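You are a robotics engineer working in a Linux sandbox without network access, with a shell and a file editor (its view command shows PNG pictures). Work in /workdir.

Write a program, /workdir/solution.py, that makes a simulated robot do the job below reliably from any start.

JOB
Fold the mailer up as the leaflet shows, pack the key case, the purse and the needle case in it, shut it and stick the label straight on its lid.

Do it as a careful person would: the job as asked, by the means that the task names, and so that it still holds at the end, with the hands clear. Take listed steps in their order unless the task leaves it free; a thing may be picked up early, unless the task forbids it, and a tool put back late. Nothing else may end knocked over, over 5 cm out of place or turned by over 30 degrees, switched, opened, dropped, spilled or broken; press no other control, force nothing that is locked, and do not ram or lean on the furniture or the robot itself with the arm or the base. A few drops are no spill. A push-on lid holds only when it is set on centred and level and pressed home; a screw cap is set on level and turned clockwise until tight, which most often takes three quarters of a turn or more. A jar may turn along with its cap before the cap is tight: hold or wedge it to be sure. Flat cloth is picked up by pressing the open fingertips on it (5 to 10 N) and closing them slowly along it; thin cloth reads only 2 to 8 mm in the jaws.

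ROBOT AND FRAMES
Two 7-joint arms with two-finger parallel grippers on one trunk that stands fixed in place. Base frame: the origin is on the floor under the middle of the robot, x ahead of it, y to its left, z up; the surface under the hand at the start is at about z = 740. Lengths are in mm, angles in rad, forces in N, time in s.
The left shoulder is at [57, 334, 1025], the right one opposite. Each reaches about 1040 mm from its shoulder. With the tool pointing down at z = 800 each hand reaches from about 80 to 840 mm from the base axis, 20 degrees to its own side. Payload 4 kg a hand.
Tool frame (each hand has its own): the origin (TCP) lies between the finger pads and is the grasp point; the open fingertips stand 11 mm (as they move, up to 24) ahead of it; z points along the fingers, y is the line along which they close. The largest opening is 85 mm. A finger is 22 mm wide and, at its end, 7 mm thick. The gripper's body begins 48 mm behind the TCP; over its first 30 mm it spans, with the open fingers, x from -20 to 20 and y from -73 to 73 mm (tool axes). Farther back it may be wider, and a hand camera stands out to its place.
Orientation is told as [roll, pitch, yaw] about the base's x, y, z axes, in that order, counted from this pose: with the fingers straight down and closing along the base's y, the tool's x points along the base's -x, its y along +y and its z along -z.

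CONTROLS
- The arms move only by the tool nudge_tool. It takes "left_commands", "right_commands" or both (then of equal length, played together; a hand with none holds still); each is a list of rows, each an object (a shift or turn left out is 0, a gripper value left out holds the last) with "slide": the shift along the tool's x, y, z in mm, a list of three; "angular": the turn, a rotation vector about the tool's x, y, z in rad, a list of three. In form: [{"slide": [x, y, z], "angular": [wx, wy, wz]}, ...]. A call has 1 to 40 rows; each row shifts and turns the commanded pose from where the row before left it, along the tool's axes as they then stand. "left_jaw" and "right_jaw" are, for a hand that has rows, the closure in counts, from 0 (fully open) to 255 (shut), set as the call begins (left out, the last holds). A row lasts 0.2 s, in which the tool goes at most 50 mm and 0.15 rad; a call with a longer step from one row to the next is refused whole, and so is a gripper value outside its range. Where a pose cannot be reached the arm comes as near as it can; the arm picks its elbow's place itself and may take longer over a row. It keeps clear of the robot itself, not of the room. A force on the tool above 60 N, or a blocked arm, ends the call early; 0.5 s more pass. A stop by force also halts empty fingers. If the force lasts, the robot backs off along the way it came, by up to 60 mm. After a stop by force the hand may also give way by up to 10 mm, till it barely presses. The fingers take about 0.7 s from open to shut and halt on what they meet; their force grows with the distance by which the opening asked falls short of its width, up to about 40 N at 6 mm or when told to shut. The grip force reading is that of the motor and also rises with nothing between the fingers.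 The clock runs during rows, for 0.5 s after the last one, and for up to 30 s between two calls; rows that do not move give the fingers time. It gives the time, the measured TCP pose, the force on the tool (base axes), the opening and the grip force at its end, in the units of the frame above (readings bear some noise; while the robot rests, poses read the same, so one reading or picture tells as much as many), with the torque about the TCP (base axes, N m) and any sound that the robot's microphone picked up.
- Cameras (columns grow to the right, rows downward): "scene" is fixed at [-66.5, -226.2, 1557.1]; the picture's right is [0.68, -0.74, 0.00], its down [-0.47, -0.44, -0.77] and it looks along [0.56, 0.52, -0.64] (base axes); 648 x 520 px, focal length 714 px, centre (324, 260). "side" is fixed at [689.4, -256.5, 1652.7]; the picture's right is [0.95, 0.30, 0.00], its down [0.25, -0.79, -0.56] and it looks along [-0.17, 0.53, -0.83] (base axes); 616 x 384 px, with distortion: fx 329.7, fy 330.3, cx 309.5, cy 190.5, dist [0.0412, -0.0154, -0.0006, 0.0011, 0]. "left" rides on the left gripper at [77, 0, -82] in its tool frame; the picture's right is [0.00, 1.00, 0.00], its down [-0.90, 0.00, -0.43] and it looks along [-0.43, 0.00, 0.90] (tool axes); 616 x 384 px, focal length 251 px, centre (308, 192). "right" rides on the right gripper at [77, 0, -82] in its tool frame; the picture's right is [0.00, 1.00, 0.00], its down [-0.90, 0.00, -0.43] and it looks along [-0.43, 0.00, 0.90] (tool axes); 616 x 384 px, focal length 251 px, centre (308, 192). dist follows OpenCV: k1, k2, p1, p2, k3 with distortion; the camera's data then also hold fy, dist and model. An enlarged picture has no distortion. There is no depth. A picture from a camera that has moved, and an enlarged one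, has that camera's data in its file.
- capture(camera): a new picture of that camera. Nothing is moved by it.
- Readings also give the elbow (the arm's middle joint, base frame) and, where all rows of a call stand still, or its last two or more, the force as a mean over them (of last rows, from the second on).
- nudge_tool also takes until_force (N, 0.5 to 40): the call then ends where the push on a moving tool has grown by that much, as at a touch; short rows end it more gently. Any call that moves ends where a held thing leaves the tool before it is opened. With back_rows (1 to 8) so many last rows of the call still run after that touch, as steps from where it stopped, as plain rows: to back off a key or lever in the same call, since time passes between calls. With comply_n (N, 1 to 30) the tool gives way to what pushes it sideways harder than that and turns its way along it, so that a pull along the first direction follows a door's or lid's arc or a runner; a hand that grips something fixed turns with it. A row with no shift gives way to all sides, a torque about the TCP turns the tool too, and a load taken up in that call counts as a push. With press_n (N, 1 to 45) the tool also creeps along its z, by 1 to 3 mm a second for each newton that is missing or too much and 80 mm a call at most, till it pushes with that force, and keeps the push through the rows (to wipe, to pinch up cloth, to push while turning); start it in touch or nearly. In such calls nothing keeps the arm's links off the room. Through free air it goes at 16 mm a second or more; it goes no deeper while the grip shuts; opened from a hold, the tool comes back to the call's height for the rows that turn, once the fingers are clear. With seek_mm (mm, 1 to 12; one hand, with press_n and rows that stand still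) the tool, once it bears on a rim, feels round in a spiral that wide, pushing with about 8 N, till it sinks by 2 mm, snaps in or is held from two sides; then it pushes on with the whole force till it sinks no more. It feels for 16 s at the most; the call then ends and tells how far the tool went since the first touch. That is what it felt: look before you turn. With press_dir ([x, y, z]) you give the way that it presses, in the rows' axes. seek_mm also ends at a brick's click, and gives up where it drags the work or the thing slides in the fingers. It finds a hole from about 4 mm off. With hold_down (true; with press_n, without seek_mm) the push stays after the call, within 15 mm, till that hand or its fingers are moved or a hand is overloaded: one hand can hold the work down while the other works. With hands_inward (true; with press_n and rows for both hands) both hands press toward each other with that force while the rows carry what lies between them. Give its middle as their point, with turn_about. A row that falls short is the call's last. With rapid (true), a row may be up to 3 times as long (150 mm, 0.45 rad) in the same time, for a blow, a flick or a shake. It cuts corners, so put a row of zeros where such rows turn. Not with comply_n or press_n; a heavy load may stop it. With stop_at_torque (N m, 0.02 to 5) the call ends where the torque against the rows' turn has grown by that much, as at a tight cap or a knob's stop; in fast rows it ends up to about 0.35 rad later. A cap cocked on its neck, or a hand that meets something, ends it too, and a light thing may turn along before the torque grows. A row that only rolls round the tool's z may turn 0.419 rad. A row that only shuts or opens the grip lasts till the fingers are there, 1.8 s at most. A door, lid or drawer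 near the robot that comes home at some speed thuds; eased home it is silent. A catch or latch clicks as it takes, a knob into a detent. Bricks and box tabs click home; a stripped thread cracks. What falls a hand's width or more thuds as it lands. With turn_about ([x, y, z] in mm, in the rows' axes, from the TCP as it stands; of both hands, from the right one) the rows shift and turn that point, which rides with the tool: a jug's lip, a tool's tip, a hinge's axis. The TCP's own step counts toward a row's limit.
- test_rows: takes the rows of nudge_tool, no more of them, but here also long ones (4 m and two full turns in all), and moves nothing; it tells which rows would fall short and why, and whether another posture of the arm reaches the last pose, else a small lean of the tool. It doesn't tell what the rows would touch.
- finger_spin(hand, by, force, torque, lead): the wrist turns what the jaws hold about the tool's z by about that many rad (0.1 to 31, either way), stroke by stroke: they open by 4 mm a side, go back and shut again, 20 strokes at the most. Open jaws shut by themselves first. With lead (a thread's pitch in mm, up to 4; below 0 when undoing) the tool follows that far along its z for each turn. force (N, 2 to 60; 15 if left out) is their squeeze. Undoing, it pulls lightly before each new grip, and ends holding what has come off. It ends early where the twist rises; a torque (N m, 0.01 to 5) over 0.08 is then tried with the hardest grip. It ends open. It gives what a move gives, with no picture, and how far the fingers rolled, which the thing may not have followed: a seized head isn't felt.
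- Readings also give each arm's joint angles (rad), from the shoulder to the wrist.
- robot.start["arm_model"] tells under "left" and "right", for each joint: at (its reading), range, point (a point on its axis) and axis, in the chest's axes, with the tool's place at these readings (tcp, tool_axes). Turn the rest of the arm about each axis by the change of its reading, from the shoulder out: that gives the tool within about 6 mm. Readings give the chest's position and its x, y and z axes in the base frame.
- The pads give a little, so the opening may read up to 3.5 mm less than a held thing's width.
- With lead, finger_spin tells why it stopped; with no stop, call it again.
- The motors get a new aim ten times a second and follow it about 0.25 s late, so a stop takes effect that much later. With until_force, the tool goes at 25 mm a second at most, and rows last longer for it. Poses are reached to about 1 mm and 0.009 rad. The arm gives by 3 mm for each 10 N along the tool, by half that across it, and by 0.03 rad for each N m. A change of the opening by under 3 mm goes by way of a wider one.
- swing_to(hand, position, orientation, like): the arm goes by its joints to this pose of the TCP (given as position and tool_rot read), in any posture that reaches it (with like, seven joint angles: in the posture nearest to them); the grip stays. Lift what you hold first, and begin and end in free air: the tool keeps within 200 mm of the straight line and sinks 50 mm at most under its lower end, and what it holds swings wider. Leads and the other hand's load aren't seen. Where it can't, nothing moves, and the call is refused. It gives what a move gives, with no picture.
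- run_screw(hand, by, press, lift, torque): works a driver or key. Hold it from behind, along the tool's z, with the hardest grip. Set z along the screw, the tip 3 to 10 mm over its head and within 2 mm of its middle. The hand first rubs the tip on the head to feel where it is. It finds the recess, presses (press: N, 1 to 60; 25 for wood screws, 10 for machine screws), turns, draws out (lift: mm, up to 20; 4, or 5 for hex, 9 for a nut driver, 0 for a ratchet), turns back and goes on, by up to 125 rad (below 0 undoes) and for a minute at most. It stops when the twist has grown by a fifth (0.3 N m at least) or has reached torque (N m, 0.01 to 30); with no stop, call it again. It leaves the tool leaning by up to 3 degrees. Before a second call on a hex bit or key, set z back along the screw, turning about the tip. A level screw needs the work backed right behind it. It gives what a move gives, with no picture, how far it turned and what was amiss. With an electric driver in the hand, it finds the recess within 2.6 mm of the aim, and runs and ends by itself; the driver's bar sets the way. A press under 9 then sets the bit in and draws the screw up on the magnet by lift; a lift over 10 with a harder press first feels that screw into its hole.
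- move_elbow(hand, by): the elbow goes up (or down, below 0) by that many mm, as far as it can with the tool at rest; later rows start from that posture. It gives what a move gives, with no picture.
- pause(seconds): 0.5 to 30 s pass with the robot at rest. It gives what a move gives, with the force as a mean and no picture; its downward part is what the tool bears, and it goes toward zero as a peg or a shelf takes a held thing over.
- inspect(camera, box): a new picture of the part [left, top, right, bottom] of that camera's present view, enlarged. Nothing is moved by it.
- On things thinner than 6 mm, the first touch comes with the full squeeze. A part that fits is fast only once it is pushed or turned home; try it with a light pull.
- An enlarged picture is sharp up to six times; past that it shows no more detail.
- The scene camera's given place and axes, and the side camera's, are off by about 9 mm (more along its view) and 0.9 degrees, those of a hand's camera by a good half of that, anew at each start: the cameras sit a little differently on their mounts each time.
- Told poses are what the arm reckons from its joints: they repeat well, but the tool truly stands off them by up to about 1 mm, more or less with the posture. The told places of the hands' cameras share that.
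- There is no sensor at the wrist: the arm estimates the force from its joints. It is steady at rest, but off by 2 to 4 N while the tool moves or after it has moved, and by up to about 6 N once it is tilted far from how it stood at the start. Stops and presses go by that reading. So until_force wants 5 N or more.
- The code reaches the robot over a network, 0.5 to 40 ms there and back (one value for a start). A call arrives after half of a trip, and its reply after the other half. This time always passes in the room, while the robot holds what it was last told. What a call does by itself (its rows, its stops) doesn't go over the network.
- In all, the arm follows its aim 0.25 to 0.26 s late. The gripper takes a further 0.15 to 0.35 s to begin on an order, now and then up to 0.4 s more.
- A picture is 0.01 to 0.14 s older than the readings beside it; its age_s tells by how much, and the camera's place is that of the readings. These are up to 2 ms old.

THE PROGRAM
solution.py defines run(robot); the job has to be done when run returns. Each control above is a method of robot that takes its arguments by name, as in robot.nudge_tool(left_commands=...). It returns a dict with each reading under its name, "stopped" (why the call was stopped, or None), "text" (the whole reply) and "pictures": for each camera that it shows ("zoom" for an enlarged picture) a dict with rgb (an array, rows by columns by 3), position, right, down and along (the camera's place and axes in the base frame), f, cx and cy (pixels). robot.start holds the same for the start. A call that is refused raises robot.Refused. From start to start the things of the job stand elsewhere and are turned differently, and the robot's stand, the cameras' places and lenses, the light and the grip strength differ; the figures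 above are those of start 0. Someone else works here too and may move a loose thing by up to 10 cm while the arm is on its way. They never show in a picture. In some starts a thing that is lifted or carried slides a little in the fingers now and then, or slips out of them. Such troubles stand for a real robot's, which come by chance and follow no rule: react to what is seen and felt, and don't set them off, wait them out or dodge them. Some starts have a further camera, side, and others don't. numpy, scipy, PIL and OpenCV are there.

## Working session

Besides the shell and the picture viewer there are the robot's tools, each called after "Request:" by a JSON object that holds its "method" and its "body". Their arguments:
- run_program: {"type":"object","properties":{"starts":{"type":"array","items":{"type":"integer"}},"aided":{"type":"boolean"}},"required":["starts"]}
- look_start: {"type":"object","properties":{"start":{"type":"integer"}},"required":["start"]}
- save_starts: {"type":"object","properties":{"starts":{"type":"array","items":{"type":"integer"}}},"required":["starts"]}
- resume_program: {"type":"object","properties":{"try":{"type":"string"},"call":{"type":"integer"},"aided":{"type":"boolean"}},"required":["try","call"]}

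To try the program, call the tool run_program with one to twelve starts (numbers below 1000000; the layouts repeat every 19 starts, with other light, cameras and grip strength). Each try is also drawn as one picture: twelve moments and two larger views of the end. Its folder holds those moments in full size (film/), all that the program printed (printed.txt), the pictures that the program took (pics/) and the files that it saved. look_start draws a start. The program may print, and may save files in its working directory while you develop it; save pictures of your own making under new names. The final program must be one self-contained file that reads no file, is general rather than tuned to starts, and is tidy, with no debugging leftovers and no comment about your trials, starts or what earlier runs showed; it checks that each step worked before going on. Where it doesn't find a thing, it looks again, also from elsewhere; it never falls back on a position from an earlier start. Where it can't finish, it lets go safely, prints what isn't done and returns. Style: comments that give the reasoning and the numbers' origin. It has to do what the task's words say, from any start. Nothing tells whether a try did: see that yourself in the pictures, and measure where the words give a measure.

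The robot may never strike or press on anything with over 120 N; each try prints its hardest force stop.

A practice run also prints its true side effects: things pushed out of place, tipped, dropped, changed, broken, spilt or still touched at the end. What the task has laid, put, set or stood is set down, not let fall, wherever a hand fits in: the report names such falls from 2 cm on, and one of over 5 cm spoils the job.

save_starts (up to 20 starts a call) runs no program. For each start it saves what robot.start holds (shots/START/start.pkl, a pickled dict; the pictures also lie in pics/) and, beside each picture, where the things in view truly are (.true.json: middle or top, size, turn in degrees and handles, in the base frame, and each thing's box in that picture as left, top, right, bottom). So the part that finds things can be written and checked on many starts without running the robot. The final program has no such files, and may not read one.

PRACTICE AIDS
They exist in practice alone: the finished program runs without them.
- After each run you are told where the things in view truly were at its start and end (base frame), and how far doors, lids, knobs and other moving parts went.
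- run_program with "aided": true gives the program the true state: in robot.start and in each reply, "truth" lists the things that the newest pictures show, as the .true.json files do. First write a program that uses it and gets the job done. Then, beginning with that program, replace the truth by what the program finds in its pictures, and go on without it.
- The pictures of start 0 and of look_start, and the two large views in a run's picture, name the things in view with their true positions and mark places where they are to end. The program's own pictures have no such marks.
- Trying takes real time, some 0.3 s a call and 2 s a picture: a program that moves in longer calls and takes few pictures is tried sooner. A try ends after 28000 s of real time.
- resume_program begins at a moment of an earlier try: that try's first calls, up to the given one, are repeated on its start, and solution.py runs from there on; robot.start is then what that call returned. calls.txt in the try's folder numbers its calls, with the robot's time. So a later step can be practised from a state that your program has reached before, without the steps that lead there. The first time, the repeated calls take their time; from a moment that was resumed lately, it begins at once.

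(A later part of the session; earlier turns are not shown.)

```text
truly, at the start (base frame, mm): mailer middle [419.0, 266.0, 741.0], turned -86.0 degrees; key case middle [367.0, 606.0, 748.0], turned -110.0 degrees; mailer inside top [423.0, 267.0, 743.0], turned -86.0 degrees; purse middle [513.0, 533.0, 749.0], turned 77.0 degrees; needle case middle [553.0, 711.0, 748.0], turned -39.0 degrees; label middle [641.0, -2.0, 815.0], turned -107.0 degrees; mailer right inner wall middle [433.0, 59.0, 741.0], turned to 0.0 degrees (shut 90.0, open 0.0); mailer right wall top middle [430.0, 96.0, 741.0], turned to 0.0 degrees (shut 90.0, open 0.0); mailer right front ear middle [333.0, 138.0, 741.0], turned to -0.0 degrees (shut 90.0, open 0.0); mailer right outer wall middle [428.0, 134.0, 741.0], turned to 0.0 degrees (shut 90.0, open 0.0); mailer left inner wall middle [406.0, 474.0, 741.0], turned to 0.0 degrees (shut 90.0, open 0.0); leather gusset middle [543.0, -153.0, 805.0], turned -90.0 degrees; mailer left wall top middle [409.0, 437.0, 741.0], turned to 0.0 degrees (shut 90.0, open 0.0); pocket wall middle [484.0, -205.0, 805.0], turned -90.0 degrees; mailer right back ear middle [522.0, 150.0, 741.0], turned to 0.0 degrees (shut 90.0, open 0.0); mailer left outer wall middle [411.0, 399.0, 741.0], turned to 0.0 degrees (shut 90.0, open 0.0)
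truly, at the end (base frame, mm): mailer middle [455.0, 327.0, 741.0], turned -100.0 degrees; key case middle [380.0, 663.0, 748.0], turned 90.0 degrees; mailer inside top [459.0, 326.0, 743.0], turned -100.0 degrees; purse middle [470.0, 634.0, 749.0], turned 90.0 degrees; needle case middle [553.0, 711.0, 748.0], turned -39.0 degrees; label middle [641.0, -2.0, 815.0], turned -107.0 degrees; mailer tuck flap middle [535.0, 312.0, 960.0], turned to 9.9 degrees (shut 90.0, open 0.0); mailer right lid wing middle [510.0, 202.0, 870.0], turned to 0.3 degrees (shut 90.0, open 0.0); mailer lid middle [530.0, 313.0, 870.0], turned to 0.5 degrees (shut 90.0, open 0.0); mailer left lid wing middle [551.0, 424.0, 870.0], turned to 0.2 degrees (shut 90.0, open 0.0); mailer right inner wall middle [432.0, 201.0, 827.0], turned to 75.1 degrees (shut 90.0, open 0.0); mailer right wall top middle [429.0, 184.0, 797.0], turned to 0.6 degrees (shut 90.0, open 0.0); mailer right front ear middle [401.0, 239.0, 777.0], turned to 86.0 degrees (shut 90.0, open 0.0); mailer right back ear middle [475.0, 226.0, 778.0], turned to 87.8 degrees (shut 90.0, open 0.0); mailer left back ear middle [510.0, 415.0, 778.0], turned to 86.8 degrees (shut 90.0, open 0.0); mailer right outer wall middle [433.0, 208.0, 768.0], turned to 49.4 degrees (shut 90.0, open 0.0)
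truly, parts that move: mailer right inner wall turns from 90 (shut) to 0 (open) degrees: 0 at the start, 0 to 130.7 on the way, 75.1 at the end; mailer right wall top turns from 90 (shut) to 0 (open) degrees: 0 at the start, -15.3 to 11.5 on the way, 0.6 at the end; mailer right front ear turns from 90 (shut) to 0 (open) degrees: -0 at the start, -17.3 to 146.9 on the way, 86 at the end; mailer right outer wall turns from 90 (shut) to 0 (open) degrees: 0 at the start, -0.1 to 84.5 on the way, 49.4 at the end; mailer left inner wall turns from 90 (shut) to 0 (open) degrees: 0 at the start, -0.1 to 0 on the way, -0.1 at the end; mailer left wall top turns from 90 (shut) to 0 (open) degrees: 0 at the start, -0.1 to 0.1 on the way, 0 at the end; mailer right back ear turns from 90 (shut) to 0 (open) degrees: 0 at the start, -23 to 153 on the way, 87.8 at the end; mailer left outer wall turns from 90 (shut) to 0 (open) degrees: 0 at the start, 0 to 6.3 on the way, 0.2 at the end
Stopped: the right wall did not lock. Not done: fold and lock the side walls; pack the three things; turn the wings in; shut the lid; stick the label on.

start 107: the program ran to its end; ended at 1018 s after 572 calls; force stops 0; side effects: none; picture: runs/078_start107/film.png
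truly, at the start (base frame, mm): mailer middle [516.0, 251.0, 741.0], turned -89.0 degrees; key case middle [454.0, 633.0, 748.0], turned 70.0 degrees; mailer inside top [520.0, 251.0, 743.0], turned -89.0 degrees; purse middle [682.0, 603.0, 749.0], turned 159.0 degrees; needle case middle [645.0, 478.0, 748.0], turned 106.0 degrees; label middle [651.0, 0.0, 815.0], turned -75.0 degrees; mailer right front ear middle [425.0, 126.0, 741.0], turned to -0.0 degrees (shut 90.0, open 0.0); mailer right wall top middle [521.0, 80.0, 741.0], turned to 0.0 degrees (shut 90.0, open 0.0); mailer right inner wall middle [521.0, 43.0, 741.0], turned to 0.0 degrees (shut 90.0, open 0.0); mailer right outer wall middle [520.0, 118.0, 741.0], turned to 0.0 degrees (shut 90.0, open 0.0); mailer front wall middle [421.0, 248.0, 741.0], turned to 0.0 degrees (shut 90.0, open 0.0); mailer right back ear middle [614.0, 130.0, 741.0], turned to 0.0 degrees (shut 90.0, open 0.0); mailer left inner wall middle [511.0, 459.0, 741.0], turned to 0.0 degrees (shut 90.0, open 0.0); top frame middle [465.0, -205.0, 761.0], turned -90.0 degrees; mailer left wall top middle [512.0, 421.0, 741.0], turned to 0.0 degrees (shut 90.0, open 0.0); frame rest middle [465.0, -205.0, 748.0], turned -90.0 degrees
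truly, at the end (base frame, mm): mailer middle [603.0, 236.0, 741.0], turned -92.0 degrees; key case middle [598.0, 234.0, 751.0], turned -1.0 degrees; mailer inside top [607.0, 235.0, 743.0], turned -92.0 degrees; purse middle [599.0, 234.0, 769.0], turned 177.0 degrees; needle case middle [611.0, 232.0, 786.0], turned -2.0 degrees; label middle [606.0, 215.0, 810.0], turned -92.0 degrees; mailer right wall top middle [600.0, 140.0, 810.0], turned to 92.9 degrees (shut 90.0, open 0.0); mailer right front ear middle [564.0, 142.0, 777.0], turned to 89.5 degrees (shut 90.0, open 0.0); mailer left wall top middle [606.0, 331.0, 810.0], turned to 91.7 degrees (shut 90.0, open 0.0); mailer right lid wing middle [602.0, 148.0, 782.0], turned to 88.1 degrees (shut 90.0, open 0.0); mailer right outer wall middle [600.0, 137.0, 776.0], turned to 89.6 degrees (shut 90.0, open 0.0); mailer right inner wall middle [601.0, 144.0, 776.0], turned to 87.5 degrees (shut 90.0, open 0.0); mailer front wall middle [539.0, 238.0, 776.0], turned to 85.6 degrees (shut 90.0, open 0.0); mailer left front ear middle [570.0, 332.0, 777.0], turned to 89.5 degrees (shut 90.0, open 0.0); mailer tuck flap middle [545.0, 237.0, 775.0], turned to 88.2 degrees (shut 90.0, open 0.0); mailer left lid wing middle [607.0, 323.0, 782.0], turned to 88.1 degrees (shut 90.0, open 0.0)
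truly, parts that move: mailer right front ear turns from 90 (shut) to 0 (open) degrees: -0 at the start, -16.4 to 149.6 on the way, 89.5 at the end; mailer right wall top turns from 90 (shut) to 0 (open) degrees: 0 at the start, -0.5 to 94.1 on the way, 92.9 at the end; mailer right inner wall turns from 90 (shut) to 0 (open) degrees: 0 at the start, 0 to 139.1 on the way, 87.5 at the end; mailer right outer wall turns from 90 (shut) to 0 (open) degrees: 0 at the start, -0.1 to 90.5 on the way, 89.6 at the end; mailer front wall turns from 90 (shut) to 0 (open) degrees: 0 at the start, 0 to 142.4 on the way, 85.6 at the end; mailer right back ear turns from 90 (shut) to 0 (open) degrees: 0 at the start, -23.2 to 150 on the way, 89.6 at the end; mailer left inner wall turns from 90 (shut) to 0 (open) degrees: 0 at the start, 0 to 138.3 on the way, 88.7 at the end; mailer left wall top turns from 90 (shut) to 0 (open) degrees: 0 at the start, -0.4 to 94.4 on the way, 91.7 at the end
The mailer is folded, packed, shut and labelled.

start 108: the program ran to its end; ended at 1078 s after 607 calls; force stops 0; side effects: none; picture: runs/078_start108/film.png
truly, at the start (base frame, mm): mailer middle [564.0, 178.0, 741.0], turned -68.0 degrees; key case middle [430.0, 544.0, 748.0], turned 174.0 degrees; mailer inside top [568.0, 180.0, 743.0], turned -68.0 degrees; purse middle [567.0, 504.0, 749.0], turned 142.0 degrees; needle case middle [713.0, 596.0, 748.0], turned 39.0 degrees; label middle [788.0, -24.0, 815.0], turned -117.0 degrees; mailer right front ear middle [521.0, 29.0, 742.0], turned to 0.0 degrees (shut 90.0, open 0.0); mailer front wall middle [475.0, 143.0, 742.0], turned to 0.0 degrees (shut 90.0, open 0.0); mailer left inner wall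 middle [487.0, 372.0, 741.0], turned to 0.0 degrees (shut 90.0, open 0.0); mailer right outer wall middle [613.0, 55.0, 742.0], turned to 0.0 degrees (shut 90.0, open 0.0); mailer right wall top middle [627.0, 20.0, 742.0], turned to 0.0 degrees (shut 90.0, open 0.0); mailer left front ear middle [431.0, 257.0, 742.0], turned to -0.0 degrees (shut 90.0, open 0.0); top frame middle [465.0, -255.0, 761.0], turned -90.0 degrees; mailer left wall top middle [501.0, 337.0, 741.0], turned to 0.0 degrees (shut 90.0, open 0.0); mailer right inner wall middle [641.0, -15.0, 742.0], turned to 0.0 degrees (shut 90.0, open 0.0); frame rest middle [465.0, -255.0, 748.0], turned -90.0 degrees
truly, at the end (base frame, mm): mailer middle [606.0, 236.0, 741.0], turned -91.0 degrees; key case middle [601.0, 235.0, 751.0], turned 0.0 degrees; mailer inside top [610.0, 236.0, 743.0], turned -91.0 degrees; purse middle [602.0, 234.0, 769.0], turned 179.0 degrees; needle case middle [609.0, 232.0, 786.0], turned 0.0 degrees; label middle [607.0, 216.0, 810.0], turned -91.0 degrees; mailer right wall top middle [603.0, 141.0, 810.0], turned to 93.7 degrees (shut 90.0, open 0.0); mailer left wall top middle [608.0, 331.0, 810.0], turned to 91.9 degrees (shut 90.0, open 0.0); mailer right front ear middle [567.0, 141.0, 777.0], turned to 89.5 degrees (shut 90.0, open 0.0); mailer right lid wing middle [604.0, 148.0, 782.0], turned to 88.2 degrees (shut 90.0, open 0.0); mailer right outer wall middle [603.0, 137.0, 776.0], turned to 89.6 degrees (shut 90.0, open 0.0); mailer right inner wall middle [603.0, 144.0, 776.0], turned to 86.7 degrees (shut 90.0, open 0.0); mailer left front ear middle [571.0, 332.0, 777.0], turned to 89.5 degrees (shut 90.0, open 0.0); mailer left lid wing middle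 [609.0, 323.0, 782.0], turned to 88.1 degrees (shut 90.0, open 0.0); mailer left outer wall middle [608.0, 334.0, 776.0], turned to 89.6 degrees (shut 90.0, open 0.0); mailer left inner wall middle [608.0, 328.0, 776.0], turned to 88.5 degrees (shut 90.0, open 0.0)
truly, parts that move: mailer right front ear turns from 90 (shut) to 0 (open) degrees: 0 at the start, -17.3 to 150 on the way, 89.5 at the end; mailer front wall turns from 90 (shut) to 0 (open) degrees: 0 at the start, 0 to 142.7 on the way, 85.4 at the end; mailer left inner wall turns from 90 (shut) to 0 (open) degrees: 0 at the start, 0 to 138.8 on the way, 88.5 at the end; mailer right outer wall turns from 90 (shut) to 0 (open) degrees: 0 at the start, -0.1 to 90.5 on the way, 89.6 at the end; mailer right wall top turns from 90 (shut) to 0 (open) degrees: 0 at the start, -3.6 to 94.4 on the way, 93.7 at the end; mailer left front ear turns from 90 (shut) to 0 (open) degrees: -0 at the start, -17.3 to 147 on the way, 89.5 at the end; mailer left wall top turns from 90 (shut) to 0 (open) degrees: 0 at the start, -0.7 to 94 on the way, 91.9 at the end; mailer right inner wall turns from 90 (shut) to 0 (open) degrees: 0 at the start, 0 to 129.6 on the way, 86.7 at the end
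The mailer is folded, packed, shut and labelled.

start 109: the program ran to its end; ended at 1036 s after 580 calls; force stops 0; side effects: none; picture: runs/078_start109/film.png
truly, at the start (base frame, mm): mailer middle [477.0, 252.0, 741.0], turned -118.0 degrees; key case middle [366.0, 452.0, 748.0], turned 36.0 degrees; mailer inside top [481.0, 250.0, 743.0], turned -118.0 degrees; purse middle [617.0, 588.0, 749.0], turned -35.0 degrees; needle case middle [513.0, 540.0, 748.0], turned -33.0 degrees; label middle [602.0, -50.0, 815.0], turned -90.0 degrees; mailer right inner wall middle [380.0, 68.0, 741.0], turned to 0.0 degrees (shut 90.0, open 0.0); mailer left inner wall middle [574.0, 437.0, 741.0], turned to 0.0 degrees (shut 90.0, open 0.0); mailer right wall top middle [398.0, 101.0, 741.0], turned to 0.0 degrees (shut 90.0, open 0.0); mailer left front ear middle [450.0, 405.0, 741.0], turned to -0.0 degrees (shut 90.0, open 0.0); mailer left wall top middle [556.0, 404.0, 741.0], turned to 0.0 degrees (shut 90.0, open 0.0); mailer right outer wall middle [415.0, 134.0, 741.0], turned to 0.0 degrees (shut 90.0, open 0.0); mailer left outer wall middle [539.0, 370.0, 741.0], turned to 0.0 degrees (shut 90.0, open 0.0); mailer right back ear middle [504.0, 100.0, 741.0], turned to 0.0 degrees (shut 90.0, open 0.0); mailer right front ear middle [336.0, 188.0, 741.0], turned to -0.0 degrees (shut 90.0, open 0.0); mailer right lid wing middle [594.0, 64.0, 741.0], turned to 0.0 degrees (shut 90.0, open 0.0)
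truly, at the end (base frame, mm): mailer middle [606.0, 236.0, 741.0], turned -92.0 degrees; key case middle [602.0, 236.0, 751.0], turned -1.0 degrees; mailer inside top [610.0, 236.0, 743.0], turned -92.0 degrees; purse middle [604.0, 235.0, 769.0], turned -3.0 degrees; needle case middle [609.0, 237.0, 786.0], turned -3.0 degrees; label middle [609.0, 216.0, 810.0], turned -91.0 degrees; mailer right wall top middle [602.0, 141.0, 810.0], turned to 92.9 degrees (shut 90.0, open 0.0); mailer left wall top middle [609.0, 331.0, 810.0], turned to 91.9 degrees (shut 90.0, open 0.0); mailer right front ear middle [566.0, 142.0, 777.0], turned to 89.5 degrees (shut 90.0, open 0.0); mailer right lid wing middle [604.0, 149.0, 782.0], turned to 88.2 degrees (shut 90.0, open 0.0); mailer right outer wall middle [602.0, 138.0, 776.0], turned to 89.6 degrees (shut 90.0, open 0.0); mailer right inner wall middle [603.0, 144.0, 776.0], turned to 87.4 degrees (shut 90.0, open 0.0); mailer left front ear middle [572.0, 333.0, 777.0], turned to 89.5 degrees (shut 90.0, open 0.0); mailer left lid wing middle [609.0, 324.0, 782.0], turned to 88.2 degrees (shut 90.0, open 0.0); mailer left outer wall middle [609.0, 335.0, 776.0], turned to 89.6 degrees (shut 90.0, open 0.0); mailer left inner wall middle [608.0, 328.0, 776.0], turned to 88.4 degrees (shut 90.0, open 0.0)
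truly, parts that move: mailer right inner wall turns from 90 (shut) to 0 (open) degrees: 0 at the start, -0.1 to 134.9 on the way, 87.4 at the end; mailer left inner wall turns from 90 (shut) to 0 (open) degrees: 0 at the start, 0 to 135.9 on the way, 88.4 at the end; mailer right wall top turns from 90 (shut) to 0 (open) degrees: 0 at the start, -0.4 to 94.2 on the way, 92.9 at the end; mailer left front ear turns from 90 (shut) to 0 (open) degrees: -0 at the start, -20.8 to 146.5 on the way, 89.5 at the end; mailer left wall top turns from 90 (shut) to 0 (open) degrees: 0 at the start, -0.5 to 94.1 on the way, 91.9 at the end; mailer right outer wall turns from 90 (shut) to 0 (open) degrees: 0 at the start, -0.1 to 90.7 on the way, 89.6 at the end; mailer left outer wall turns from 90 (shut) to 0 (open) degrees: 0 at the start, 0 to 90.4 on the way, 89.6 at the end; mailer right back ear turns from 90 (shut) to 0 (open) degrees: 0 at the start, -15.7 to 153.6 on the way, 89.6 at the end
The mailer is folded, packed, shut and labelled.

start 110: the program ran to its end; ended at 1008 s after 569 calls; force stops 0; side effects: none; picture: runs/078_start110/film.png
truly, at the start (base frame, mm): mailer middle [600.0, 301.0, 741.0], turned -117.0 degrees; key case middle [540.0, 553.0, 748.0], turned -113.0 degrees; mailer inside top [603.0, 300.0, 743.0], turned -117.0 degrees; purse middle [680.0, 652.0, 749.0], turned 77.0 degrees; needle case middle [791.0, 423.0, 748.0], turned -6.0 degrees; label middle [757.0, -6.0, 815.0], turned -103.0 degrees; lid middle [80.0, 650.0, 1093.0], turned 0.0 degrees; button tin middle [80.0, 650.0, 1017.0], turned 0.0 degrees; mailer right inner wall middle [506.0, 116.0, 741.0], turned to 0.0 degrees (shut 90.0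, open 0.0); mailer right wall top middle [523.0, 149.0, 741.0], turned to 0.0 degrees (shut 90.0, open 0.0); mailer right front ear middle [460.0, 235.0, 741.0], turned to -0.0 degrees (shut 90.0, open 0.0); mailer right outer wall middle [540.0, 183.0, 741.0], turned to 0.0 degrees (shut 90.0, open 0.0); mailer left front ear middle [570.0, 453.0, 741.0], turned to -0.0 degrees (shut 90.0, open 0.0); mailer right back ear middle [629.0, 149.0, 741.0], turned to 0.0 degrees (shut 90.0, open 0.0); top frame middle [515.0, -255.0, 761.0], turned -90.0 degrees; mailer front wall middle [514.0, 344.0, 741.0], turned to 0.0 degrees (shut 90.0, open 0.0)
truly, at the end (base frame, mm): mailer middle [605.0, 234.0, 741.0], turned -92.0 degrees; key case middle [600.0, 234.0, 751.0], turned 179.0 degrees; mailer inside top [609.0, 234.0, 743.0], turned -92.0 degrees; purse middle [604.0, 233.0, 769.0], turned -1.0 degrees; needle case middle [609.0, 234.0, 786.0], turned -2.0 degrees; label middle [608.0, 212.0, 810.0], turned -91.0 degrees; mailer right wall top middle [602.0, 139.0, 810.0], turned to 92.6 degrees (shut 90.0, open 0.0); mailer left wall top middle [608.0, 329.0, 810.0], turned to 91.4 degrees (shut 90.0, open 0.0); mailer right front ear middle [566.0, 140.0, 777.0], turned to 89.5 degrees (shut 90.0, open 0.0); mailer right lid wing middle [604.0, 146.0, 782.0], turned to 88.1 degrees (shut 90.0, open 0.0); mailer right outer wall middle [602.0, 136.0, 776.0], turned to 89.6 degrees (shut 90.0, open 0.0); mailer right inner wall middle [602.0, 142.0, 776.0], turned to 87.7 degrees (shut 90.0, open 0.0); mailer left front ear middle [572.0, 330.0, 777.0], turned to 89.5 degrees (shut 90.0, open 0.0); mailer left lid wing middle [609.0, 322.0, 782.0], turned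 to 88.1 degrees (shut 90.0, open 0.0); mailer left outer wall middle [609.0, 332.0, 776.0], turned to 89.6 degrees (shut 90.0, open 0.0); mailer left inner wall middle [608.0, 326.0, 776.0], turned to 89.0 degrees (shut 90.0, open 0.0)
truly, parts that move: mailer right inner wall turns from 90 (shut) to 0 (open) degrees: 0 at the start, 0 to 134 on the way, 87.7 at the end; mailer right wall top turns from 90 (shut) to 0 (open) degrees: 0 at the start, -0.5 to 93.8 on the way, 92.6 at the end; mailer right front ear turns from 90 (shut) to 0 (open) degrees: -0 at the start, -15 to 149.8 on the way, 89.5 at the end; mailer right outer wall turns from 90 (shut) to 0 (open) degrees: 0 at the start, -0.1 to 91.1 on the way, 89.6 at the end; mailer left front ear turns from 90 (shut) to 0 (open) degrees: -0 at the start, -15 to 149.6 on the way, 89.5 at the end; mailer right back ear turns from 90 (shut) to 0 (open) degrees: 0 at the start, -16.1 to 151.6 on the way, 89.6 at the end; mailer front wall turns from 90 (shut) to 0 (open) degrees: 0 at the start, -0.3 to 142.2 on the way, 85.1 at the end; mailer left wall top turns from 90 (shut) to 0 (open) degrees: 0 at the start, -0.4 to 94 on the way, 91.4 at the end
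The mailer is folded, packed, shut and labelled.

start 111: the program ran to its end; ended at 989 s after 555 calls; force stops 0; side effects: none; picture: runs/078_start111/film.png
truly, at the start (base frame, mm): mailer middle [610.0, 221.0, 741.0], turned -86.0 degrees; key case middle [655.0, 575.0, 748.0], turned 21.0 degrees; mailer inside top [614.0, 221.0, 743.0], turned -86.0 degrees; purse middle [731.0, 476.0, 749.0], turned 156.0 degrees; needle case middle [458.0, 526.0, 748.0], turned 121.0 degrees; label middle [769.0, -1.0, 815.0], turned -91.0 degrees; mailer right front ear middle [525.0, 92.0, 741.0], turned to -0.0 degrees (shut 90.0, open 0.0); mailer left inner wall middle [595.0, 428.0, 741.0], turned to 0.0 degrees (shut 90.0, open 0.0); mailer left wall top middle [598.0, 391.0, 741.0], turned to 0.0 degrees (shut 90.0, open 0.0); mailer front wall middle [515.0, 214.0, 741.0], turned to 0.0 degrees (shut 90.0, open 0.0); mailer right inner wall middle [626.0, 13.0, 741.0], turned to 0.0 degrees (shut 90.0, open 0.0); mailer right wall top middle [623.0, 50.0, 741.0], turned to 0.0 degrees (shut 90.0, open 0.0); mailer right outer wall middle [620.0, 88.0, 741.0], turned to 0.0 degrees (shut 90.0, open 0.0); mailer left front ear middle [507.0, 336.0, 741.0], turned to -0.0 degrees (shut 90.0, open 0.0); mailer left outer wall middle [600.0, 353.0, 741.0], turned to 0.0 degrees (shut 90.0, open 0.0); top frame middle [515.0, -255.0, 761.0], turned -90.0 degrees
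truly, at the end (base frame, mm): mailer middle [607.0, 236.0, 741.0], turned -93.0 degrees; key case middle [600.0, 234.0, 751.0], turned -2.0 degrees; mailer inside top [611.0, 236.0, 743.0], turned -93.0 degrees; purse middle [605.0, 235.0, 769.0], turned 179.0 degrees; needle case middle [612.0, 233.0, 786.0], turned -1.0 degrees; label middle [606.0, 215.0, 810.0], turned -94.0 degrees; mailer right wall top middle [601.0, 141.0, 810.0], turned to 92.9 degrees (shut 90.0, open 0.0); mailer right front ear middle [565.0, 143.0, 777.0], turned to 89.5 degrees (shut 90.0, open 0.0); mailer left wall top middle [612.0, 331.0, 810.0], turned to 91.2 degrees (shut 90.0, open 0.0); mailer right lid wing middle [603.0, 148.0, 782.0], turned to 88.1 degrees (shut 90.0, open 0.0); mailer right outer wall middle [601.0, 138.0, 776.0], turned to 89.6 degrees (shut 90.0, open 0.0); mailer right inner wall middle [602.0, 144.0, 776.0], turned to 87.5 degrees (shut 90.0, open 0.0); mailer left front ear middle [575.0, 333.0, 777.0], turned to 89.5 degrees (shut 90.0, open 0.0); mailer left lid wing middle [613.0, 324.0, 782.0], turned to 88.1 degrees (shut 90.0, open 0.0); mailer left outer wall middle [612.0, 334.0, 776.0], turned to 89.6 degrees (shut 90.0, open 0.0); mailer left inner wall middle [612.0, 328.0, 776.0], turned to 89.1 degrees (shut 90.0, open 0.0)
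truly, parts that move: mailer right front ear turns from 90 (shut) to 0 (open) degrees: -0 at the start, -17.3 to 148.5 on the way, 89.5 at the end; mailer left inner wall turns from 90 (shut) to 0 (open) degrees: 0 at the start, 0 to 137.8 on the way, 89.1 at the end; mailer left wall top turns from 90 (shut) to 0 (open) degrees: 0 at the start, -0.6 to 94 on the way, 91.2 at the end; mailer front wall turns from 90 (shut) to 0 (open) degrees: 0 at the start, -1.6 to 142.7 on the way, 85.2 at the end; mailer right inner wall turns from 90 (shut) to 0 (open) degrees: 0 at the start, 0 to 136.7 on the way, 87.5 at the end; mailer right wall top turns from 90 (shut) to 0 (open) degrees: 0 at the start, -0.9 to 94.3 on the way, 92.9 at the end; mailer right outer wall turns from 90 (shut) to 0 (open) degrees: 0 at the start, -0.1 to 91 on the way, 89.6 at the end; mailer left front ear turns from 90 (shut) to 0 (open) degrees: -0 at the start, -17.3 to 148.6 on the way, 89.5 at the end
The mailer is folded, packed, shut and labelled.
```

```bash
cd /workdir; ls; wc -l src/* solution.py; ls runs | tail -30; ls runs/078_start103 runs/078_start103/film; cat runs/078_start103/printed.txt
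```

```text
__pycache__
dev
pics
runs
shots
solution.py
src
start0
tmp
   406 src/a_motion.py
   156 src/b_model.py
   409 src/c_vision.py
   126 src/d_poses.py
   164 src/e_plan.py
   918 src/f_job.py
  2179 solution.py
  4358 total
072_start67
072_start70
072_start80
073_start78
074_start78
075_start78
076_start88
076_start89
076_start90
076_start91
076_start92
076_start93
076_start94
076_start95
076_start96
076_start97
076_start98
076_start99
078_start100
078_start101
078_start102
078_start103
078_start104
078_start105
078_start106
078_start107
078_start108
078_start109
078_start110
078_start111
runs/078_start103:
calls.txt
film
film.png
pics
printed.txt
solution.py

runs/078_start103/film:
00_0s.png
01_39s.png
02_62s.png
03_96s.png
04_121s.png
05_176s.png
06_224s.png
07_322s.png
08_403s.png
09_561s.png
10_659s.png
11_764s.png
Stopped: a move was stopped (stopped in row 4 (left hand): the held thing left the tool; the commanded pose is now the measured one). Not done: fold and lock the side walls; pack the three things; turn the wings in; shut the lid; stick the label on.
```

```bash
cd /workdir; cat src/a_motion.py
```

```text
"""Folds a mailer from its flat blank, packs three things in it, shuts it and sticks a label on its lid.

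The order is the leaflet's: front and back wall, ears, side walls, contents, wings, flap, lid, label.

* The blank is modelled as stiff panels joined by creases. Fitting that model to the pictures of the hand
  cameras gives its place and the angles of its creases; that is how it is found and how each fold is checked.
* Card springs back. A crease that is held for 8 s comes to rest at 0.65 of its fold beyond 12 degrees, and
  friction keeps it anywhere within 8 degrees of that. So every fold goes well past its goal and dwells there.
* The blank slides at a push of about 1 N, so one hand pins it to the table while the other one folds.

Lengths are in mm, angles in degrees and forces in N.
"""
import contextlib
import itertools
import re

import cv2
import numpy as np
from scipy.spatial.transform import Rotation

HANDS = ('left', 'right')
SIDE = {'left': -1, 'right': 1}
OTHER = {'left': 'right', 'right': 'left'}

# From the robot's description and its arm model.
TABLE = 740.0
SHOULDER = {'left': np.array([60., 327, 1025]), 'right': np.array([60., -327, 1025])}
OPEN = 85       # the largest opening of the jaws
TIP = 24.0      # the shut fingertips stand this far ahead of the TCP
WRIST = 331.0   # and this far ahead of the wrist joint


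class Failed(Exception):
    """A step that could not be done."""


def attempts(failure, count=3):
    """Numbers the attempts at a step. A loop over them that is never left early ends in that failure."""
    yield from range(count)
    raise Failed(failure)


# ------------------------------------------------------------------------------------------------ geometry

def sind(a):
    return np.sin(np.radians(a))


def cosd(a):
    return np.cos(np.radians(a))


def vec(*a):
    return np.array(a, float)


def unit(v):
    return np.asarray(v, float) / np.linalg.norm(v)


def dot(a, b):
    return (a * b).sum(-1)


def apart(a, b):
    """The level distance between two points or poses."""
    return np.hypot(a[0] - b[0], a[1] - b[1])


def wrap(a, period=360.0):
    return (a + period / 2) % period - period / 2


def turn(rotvec):
    return cv2.Rodrigues(np.asarray(rotvec, float))[0]


def turn_z(a):
    return turn([0, 0, np.radians(a)])


def excess(value, limit, scale):
    """A cost that is 0 up to the limit, and 1 at `scale` beyond it."""
    return (np.maximum(0.0, value - limit) / scale) ** 2


# A pose is six numbers: where the shut fingertips are (x, y, z), how far the hand leans from upright toward x
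# and toward y, and its spin: the bearing of the tool's x, which is the camera's side. The last three are a "hold".
# Poses are blended number by number, so the wrist always turns the way that is meant.

TOLD_AXES = np.diag([-1., 1, -1])   # the tool's axes where roll, pitch and yaw read 0


def axes_of(pose):
    return turn(np.radians([-pose[4], pose[3], 0])) @ turn_z(pose[5]) @ np.diag([1., -1, -1])


def tcp_of(pose):
    return pose[:3] - TIP * axes_of(pose)[:, 2]


def wrist_of(pose):
    return pose[:3] - WRIST * axes_of(pose)[:, 2]


def pose_from(tcp, axes, near_spin):
    up = -axes[:, 2]
    lean = up[:2] / max(np.hypot(*up[:2]), 1e-9) * np.degrees(np.arccos(np.clip(up[2], -1, 1)))
    x = turn(np.radians([lean[1], -lean[0], 0])) @ axes[:, 0]
    spin = near_spin + wrap(np.degrees(np.arctan2(x[1], x[0])) - near_spin)
    return np.r_[tcp + TIP * axes[:, 2], lean, spin]


def leaning(sideways, forward, spin=90):
    """The hold of a hand that is tipped toward -y and then toward x, so that its jaws stay square to x."""
    axes = turn([0, np.radians(sideways), 0]) @ turn([np.radians(forward), 0, 0]) @ axes_of(vec(0, 0, 0, 0, 0, spin))
    return pose_from(np.zeros(3), axes, spin)[3:]


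def shifted(pose, x, y, z):
    return pose + vec(x, y, z, 0, 0, 0)


def raised(pose, z):
    return shifted(pose, 0, 0, z)


def at_least(pose, z):
    return raised(pose, max(0, z - pose[2]))


def backed(pose, distance):
    """The pose drawn back along the fingers."""
    return shifted(pose, *-distance * axes_of(pose)[:, 2])


def swung(pose, pivot, degrees):
    """The pose turned about a point by a rotation vector."""
    rotation = turn(np.radians(degrees))
    return pose_from(pivot + rotation @ (tcp_of(pose) - pivot), rotation @ axes_of(pose), pose[5])


def stretch(hand, pose):
    """How far the wrist is from the shoulder."""
    return np.linalg.norm(wrist_of(pose) - SHOULDER[hand])


MID_STRETCH = 487   # the links and the elbow's range allow 240 to 734


def stretch_cost(distance):
    return excess(np.abs(distance - MID_STRETCH), 232, 5)   # keeps 15 mm from either limit


def strain(hand, *poses):
    return sum(stretch_cost(stretch(hand, pose)) for pose in poses)


# Corners of the shut fingers' end in tool axes, counted from the tip: four of the pads, four of their backing.
TIP_CORNERS = np.array([[sx * x, sy * y, z] for x, y, z in ((11, 6.3, 0), (7, 12.5, -6.5))
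                        for sx in (-1, 1) for sy in (-1, 1)])


def shortening(opening):
    """How much farther back the fingertips stand than when shut: they swing on an arc, 24 - 11 when wide open."""
    return 13 * (opening / OPEN) ** 2.2


def touching(point, normal, hold, pads_only=False):
    """The pose in which the shut fingers' foremost corner along `normal` lies at `point`.

    Corners that are within half a mm of the foremost share the contact, so the pose doesn't jump as a panel
    turns past a face of the fingers. Level across the normal, the fingers stay centred on the point.
    """
    normal = unit(normal)
    corners = (TIP_CORNERS[:4] if pads_only else TIP_CORNERS) @ axes_of(np.r_[0, 0, 0, hold]).T
    depth = corners @ normal
    weight = np.exp((depth - depth.max()) / 0.5)
    offset = weight @ corners / weight.sum()
    offset += normal * (depth.max() - offset @ normal)
    across = np.cross(normal, [0, 0, 1])
    if np.linalg.norm(across) > 1e-3:
        offset -= unit(across) * (offset @ unit(across))
    else:
        offset[:2] = 0
    return np.r_[point - offset, hold]


def finger_at(point, opening, hold, toward):
    """The pose that has one open finger's tip at `point`: the one on the side `toward`."""
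    axes = axes_of(np.r_[0, 0, 0, hold])
    side = np.sign(axes[:, 1] @ toward)
    return np.r_[point - axes @ vec(0, side * opening / 2, -shortening(opening)), hold]


def tips_above(pose, z):
    """The pose, raised if need be so that no corner of the shut fingertips is below z."""
    return at_least(pose, z - (TIP_CORNERS @ axes_of(pose).T)[:, 2].min())


class Place:
    """A level frame: a point and a turn about the upright."""

    def __init__(self, x, y, yaw, z=TABLE):
        self.centre, self.yaw = vec(x, y, z), float(yaw)

    def way(self, direction):
        return np.asarray(direction, float) @ turn_z(self.yaw).T

    def point(self, points):
        return self.centre + self.way(points)

    def local(self, points):
        return (points - self.centre) @ turn_z(self.yaw)

    def out(self, pose):
        """A pose in this frame, given in the robot's."""
        pose = np.asarray(pose, float)
        return np.r_[self.point(pose[:3]), self.way([*pose[3:5], 0])[:2], pose[5] + self.yaw]

    def into(self, pose):
        """A pose in the robot's frame, given in this one."""
        return np.r_[self.local(pose[:3]), (vec(*pose[3:5], 0) @ turn_z(self.yaw))[:2], pose[5] - self.yaw]


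# ------------------------------------------------------------------------------------------------ the arms

# A row of nudge_tool lasts 0.2 s and turns by 0.15 rad at most, a pure roll by 0.419; a call takes 40 rows.
ROW_SECONDS, TURN_RATE, ROLL_RATE, CALL_ROWS = 0.2, 42.0, 115.0, 40


def jaw_counts(opening):
    """The jaws read 85.3 mm at 0 counts and close by 0.336 a count. Told to shut, they squeeze with 40 N."""
    return int(np.clip(round((85.3 - opening) / 0.336), 0, 255)) if opening else 255


class Arms:
    """Both arms: turns lists of poses in the robot's frame into the rows of nudge_tool."""

    def __init__(self, robot):
        self.robot = robot
        self.reading = robot.start
        self.aim = {hand: self.pose(hand, 90.0) for hand in HANDS}   # the commanded poses
        self.ahead = {}                                              # what is left of the last move
        self.elbow_out = dict.fromkeys(HANDS, 0)                     # degrees from upright, where that is wanted
        self.clicks = 0

    def note(self, reply):
        if 'left_position' in reply:
            self.reading = reply
        self.clicks += reply.get('heard', '').count('click')
        return reply

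    def pose(self, hand, near_spin=None):
        axes = Rotation.from_euler('xyz', self.reading[hand + '_tool_rot']).as_matrix() @ TOLD_AXES
        tcp = vec(*self.reading[hand + '_position'])
        return pose_from(tcp, axes, self.aim[hand][5] if near_spin is None else near_spin)

    def force(self, hand):
        return vec(*self.reading[hand + '_contact_force'])

    def width(self, hand):
        return self.reading[hand + '_grip_width']

    def rows(self, paths, speed, spin_rate):
        """Rows for hands that pass their n-th poses together, and the number of the pose that each row heads for."""
        at = {hand: self.aim[hand] for hand in paths}
        rows, legs = {hand: [] for hand in paths}, []
        for leg in range(max(map(len, paths.values()))):
            goal = {hand: path[min(leg, len(path) - 1)] for hand, path in paths.items()}
            seconds = 0.0
            for hand in paths:
                change = np.abs(goal[hand] - at[hand])
                rate = spin_rate or (ROLL_RATE if change[:5].max() < 1e-6 else TURN_RATE)
                seconds = max(seconds, np.linalg.norm(tcp_of(goal[hand]) - tcp_of(at[hand])) / speed,
                              (np.hypot(*change[3:5]) + change[5]) / rate)
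            count = max(1, int(np.ceil(seconds / ROW_SECONDS - 1e-6)))
            for hand in paths:
                steps = np.linspace(at[hand], goal[hand], count + 1)
                for a, b in zip(steps, steps[1:]):
                    to_tool = axes_of(a).T
                    rows[hand].append({'slide': (to_tool @ (tcp_of(b) - tcp_of(a))).tolist(),
                                       'angular': Rotation.from_matrix(to_tool @ axes_of(b)).as_rotvec().tolist()})
            at, legs = goal, legs + [leg] * count
        return rows, legs

    def reaches(self, hand, path):
        """Whether the arm would get to the end of the path."""
        rows = self.rows({hand: path}, speed=400, spin_rate=100)[0][hand]
        short = re.search(r'fall short: ([^(]*)', self.robot.test_rows(**{hand + '_commands': rows})['text'])
        return not short or str(len(rows)) not in re.findall(r'\d+', short[1])

    def play(self, paths, speed, spin_rate, wait, free, options):
        """Sends the rows of a move. Gives why they were stopped, or None, and the poses not yet passed.

        The elbow drifts by nearly half of what the hand turns, and furniture may stand beside it,
        so a move through free air is cut after each 50 degrees to set the elbow right.
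        """
        rows, legs = self.rows(paths, speed, spin_rate)
        turned = np.cumsum([max(np.linalg.norm(row['angular']) for row in pair) for pair in zip(*rows.values())])
        pieces = int(np.degrees(turned[-1]) / 50) + 1 if free else 1
        cuts = sorted({*range(0, len(legs) + wait, CALL_ROWS), len(legs) + wait,
                       *np.searchsorted(turned, turned[-1] * np.arange(1, pieces) / pieces).tolist()})
        for first, last in zip(cuts, cuts[1:]):
            if free and first:
                for hand in paths:
                    self.set_elbow(hand, inward=200)
            commands = {hand + '_commands': (rows[hand] + [{'slide': [0, 0, 0]}] * wait)[first:last] for hand in paths}
            reply = self.note(self.robot.nudge_tool(**commands, **options))
            short = re.search(r'.*short by.*', reply['text'])
            stopped = reply['stopped'] or (short and short[0])
            if stopped:
                row = re.search(r'row (\d+)', stopped)
                leg = legs[min(first + int(row[1]), len(legs)) - 1] if row else legs[-1]
                return stopped, {hand: path[min(leg, len(path) - 1):] for hand, path in paths.items()}
        return None, {hand: path[-1:] for hand, path in paths.items()}

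    def move(self, paths, speed=200.0, spin_rate=None, jaws=None, wait=0, loaded=False, **options):
        """Moves hands along {hand: [poses]}. Gives why the move was stopped, or None.

        `jaws` is {hand: opening}; `wait` adds rows that stand still. The arm is soft, so a hand that bears
        on something (`loaded`) lags behind its aim, and the next move has to go on from the aim.
        """
        options.update({hand + '_jaw': jaw_counts(opening) for hand, opening in (jaws or {}).items()})
        self.ahead = {hand: [np.asarray(pose, float) for pose in path] for hand, path in paths.items()}
        nearest = np.inf
        for _ in range(40):
            count = max(map(len, self.ahead.values()))
            stopped, self.ahead = self.play(self.ahead, speed, spin_rate, wait, not loaded, options)
            miss = 0.0
            for hand, path in self.ahead.items():
                now = self.pose(hand, path[0][5])
                off = np.linalg.norm((now - path[0]) * (1, 1, 1, 2, 2, 2))   # a degree counts as 2 mm
                self.aim[hand] = now if stopped or 'press_n' in options or (off > 2 and not loaded) else path[0]
                miss = max(miss, off)
            if stopped and 'short by' in stopped:
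                # At the edge of its reach the arm keeps heading for a pose while it still gets nearer to it.
                # Poses out there lie in free air, where coming within 25 mm will do.
                if miss < nearest - 3 or max(map(len, self.ahead.values())) < count:
                    nearest = miss
                elif miss > 25:
                    return stopped
                elif count == 1:
                    return None
                else:
                    self.ahead, nearest = {hand: path[1:] or path for hand, path in self.ahead.items()}, np.inf
            elif stopped and 'left the tool' in stopped:
                # Card that merely lay against both fingers counts as held. Real loads are checked by the callers.
                wait //= 2
            else:
                break
        return stopped

    def go(self, paths, **options):
        """A move that has to get through."""
        stopped = self.move(paths, **options)
        if stopped:
            raise Failed(f'a move was stopped ({stopped})')

    def press(self, hand, newtons, path=None, wait=3, **options):
        """Pushes straight down, where the hand is or along a path."""
        down = axes_of(self.aim[hand]).T @ vec(0, 0, -1)
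        self.move({hand: path or [self.aim[hand]]}, wait=wait, press_n=newtons, press_dir=down.tolist(), **options)

    def wait(self, seconds):
        self.note(self.robot.pause(seconds=seconds))

    def set_elbow(self, hand, inward=70):
        """The elbow drifts sideways as the wrist turns and stays there, where it may bar the other arm.

        This takes it back up, or, if `elbow_out` is set and it has drifted outward, down to that angle.
        """
        line = unit(wrist_of(self.pose(hand)) - SHOULDER[hand])
        outward = SIDE[hand] * unit(np.cross(line, [0, 0, 1]))
        upward = SIDE[hand] * np.cross(outward, line)
        out, up = np.array([outward, upward]) @ (self.reading[hand + '_elbow'] - SHOULDER[hand])
        if self.elbow_out[hand] and out > 30:
            by = (np.hypot(out, up) * cosd(self.elbow_out[hand]) - up) * upward[2]
        else:
            by = 0 if -inward < out < 70 else 300   # 300 is more than it can rise
        if abs(by) > 25:
            self.note(self.robot.move_elbow(hand=hand, by=float(by)))

    def unflip(self, hand):
        """A wrist that has gone through its straight position soon meets a joint's limit; this turns it back.

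        It is done high up and with the hand nearly along the forearm, where the swing hardly moves the fingers.
        """
        joints, here = self.reading[hand + '_joint angles'], self.aim[hand]
        if joints[5] > 0 and abs(joints[4]) < 1.5:
            return
        bearing = {'left': 20, 'right': 35}[hand]
        ahead = vec(cosd(bearing), sind(bearing))
        high, over = np.r_[SHOULDER[hand][:2] + 630 * ahead, TABLE + 445, -55 * ahead], at_least(here, TABLE + 300)
        posture = [SIDE[hand] * float(np.radians(bearing)), 0.2, 0, 1.6, 0, 0.4, 0]   # elbow up, wrist bent down
        self.move({hand: [over, np.r_[high, here[5]]]}, speed=240)
        for attempt in attempts(f'the {hand} wrist could not be turned back', 6):
            # swing_to may find no way to one pose and yet find one to its neighbour.
            goal = raised(np.r_[high, bearing + (0, 30, -30)[attempt % 3]], 15 * attempt)
            angles = Rotation.from_matrix(axes_of(goal) @ TOLD_AXES).as_euler('xyz')
            with contextlib.suppress(self.robot.Refused):
                self.note(self.robot.swing_to(hand=hand, position=tcp_of(goal).tolist(),
                                              orientation=angles.tolist(), like=posture))
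                break
        self.aim[hand] = self.pose(hand, goal[5])
        self.go({hand: [np.r_[over[:5], goal[5]]]}, speed=240)
```

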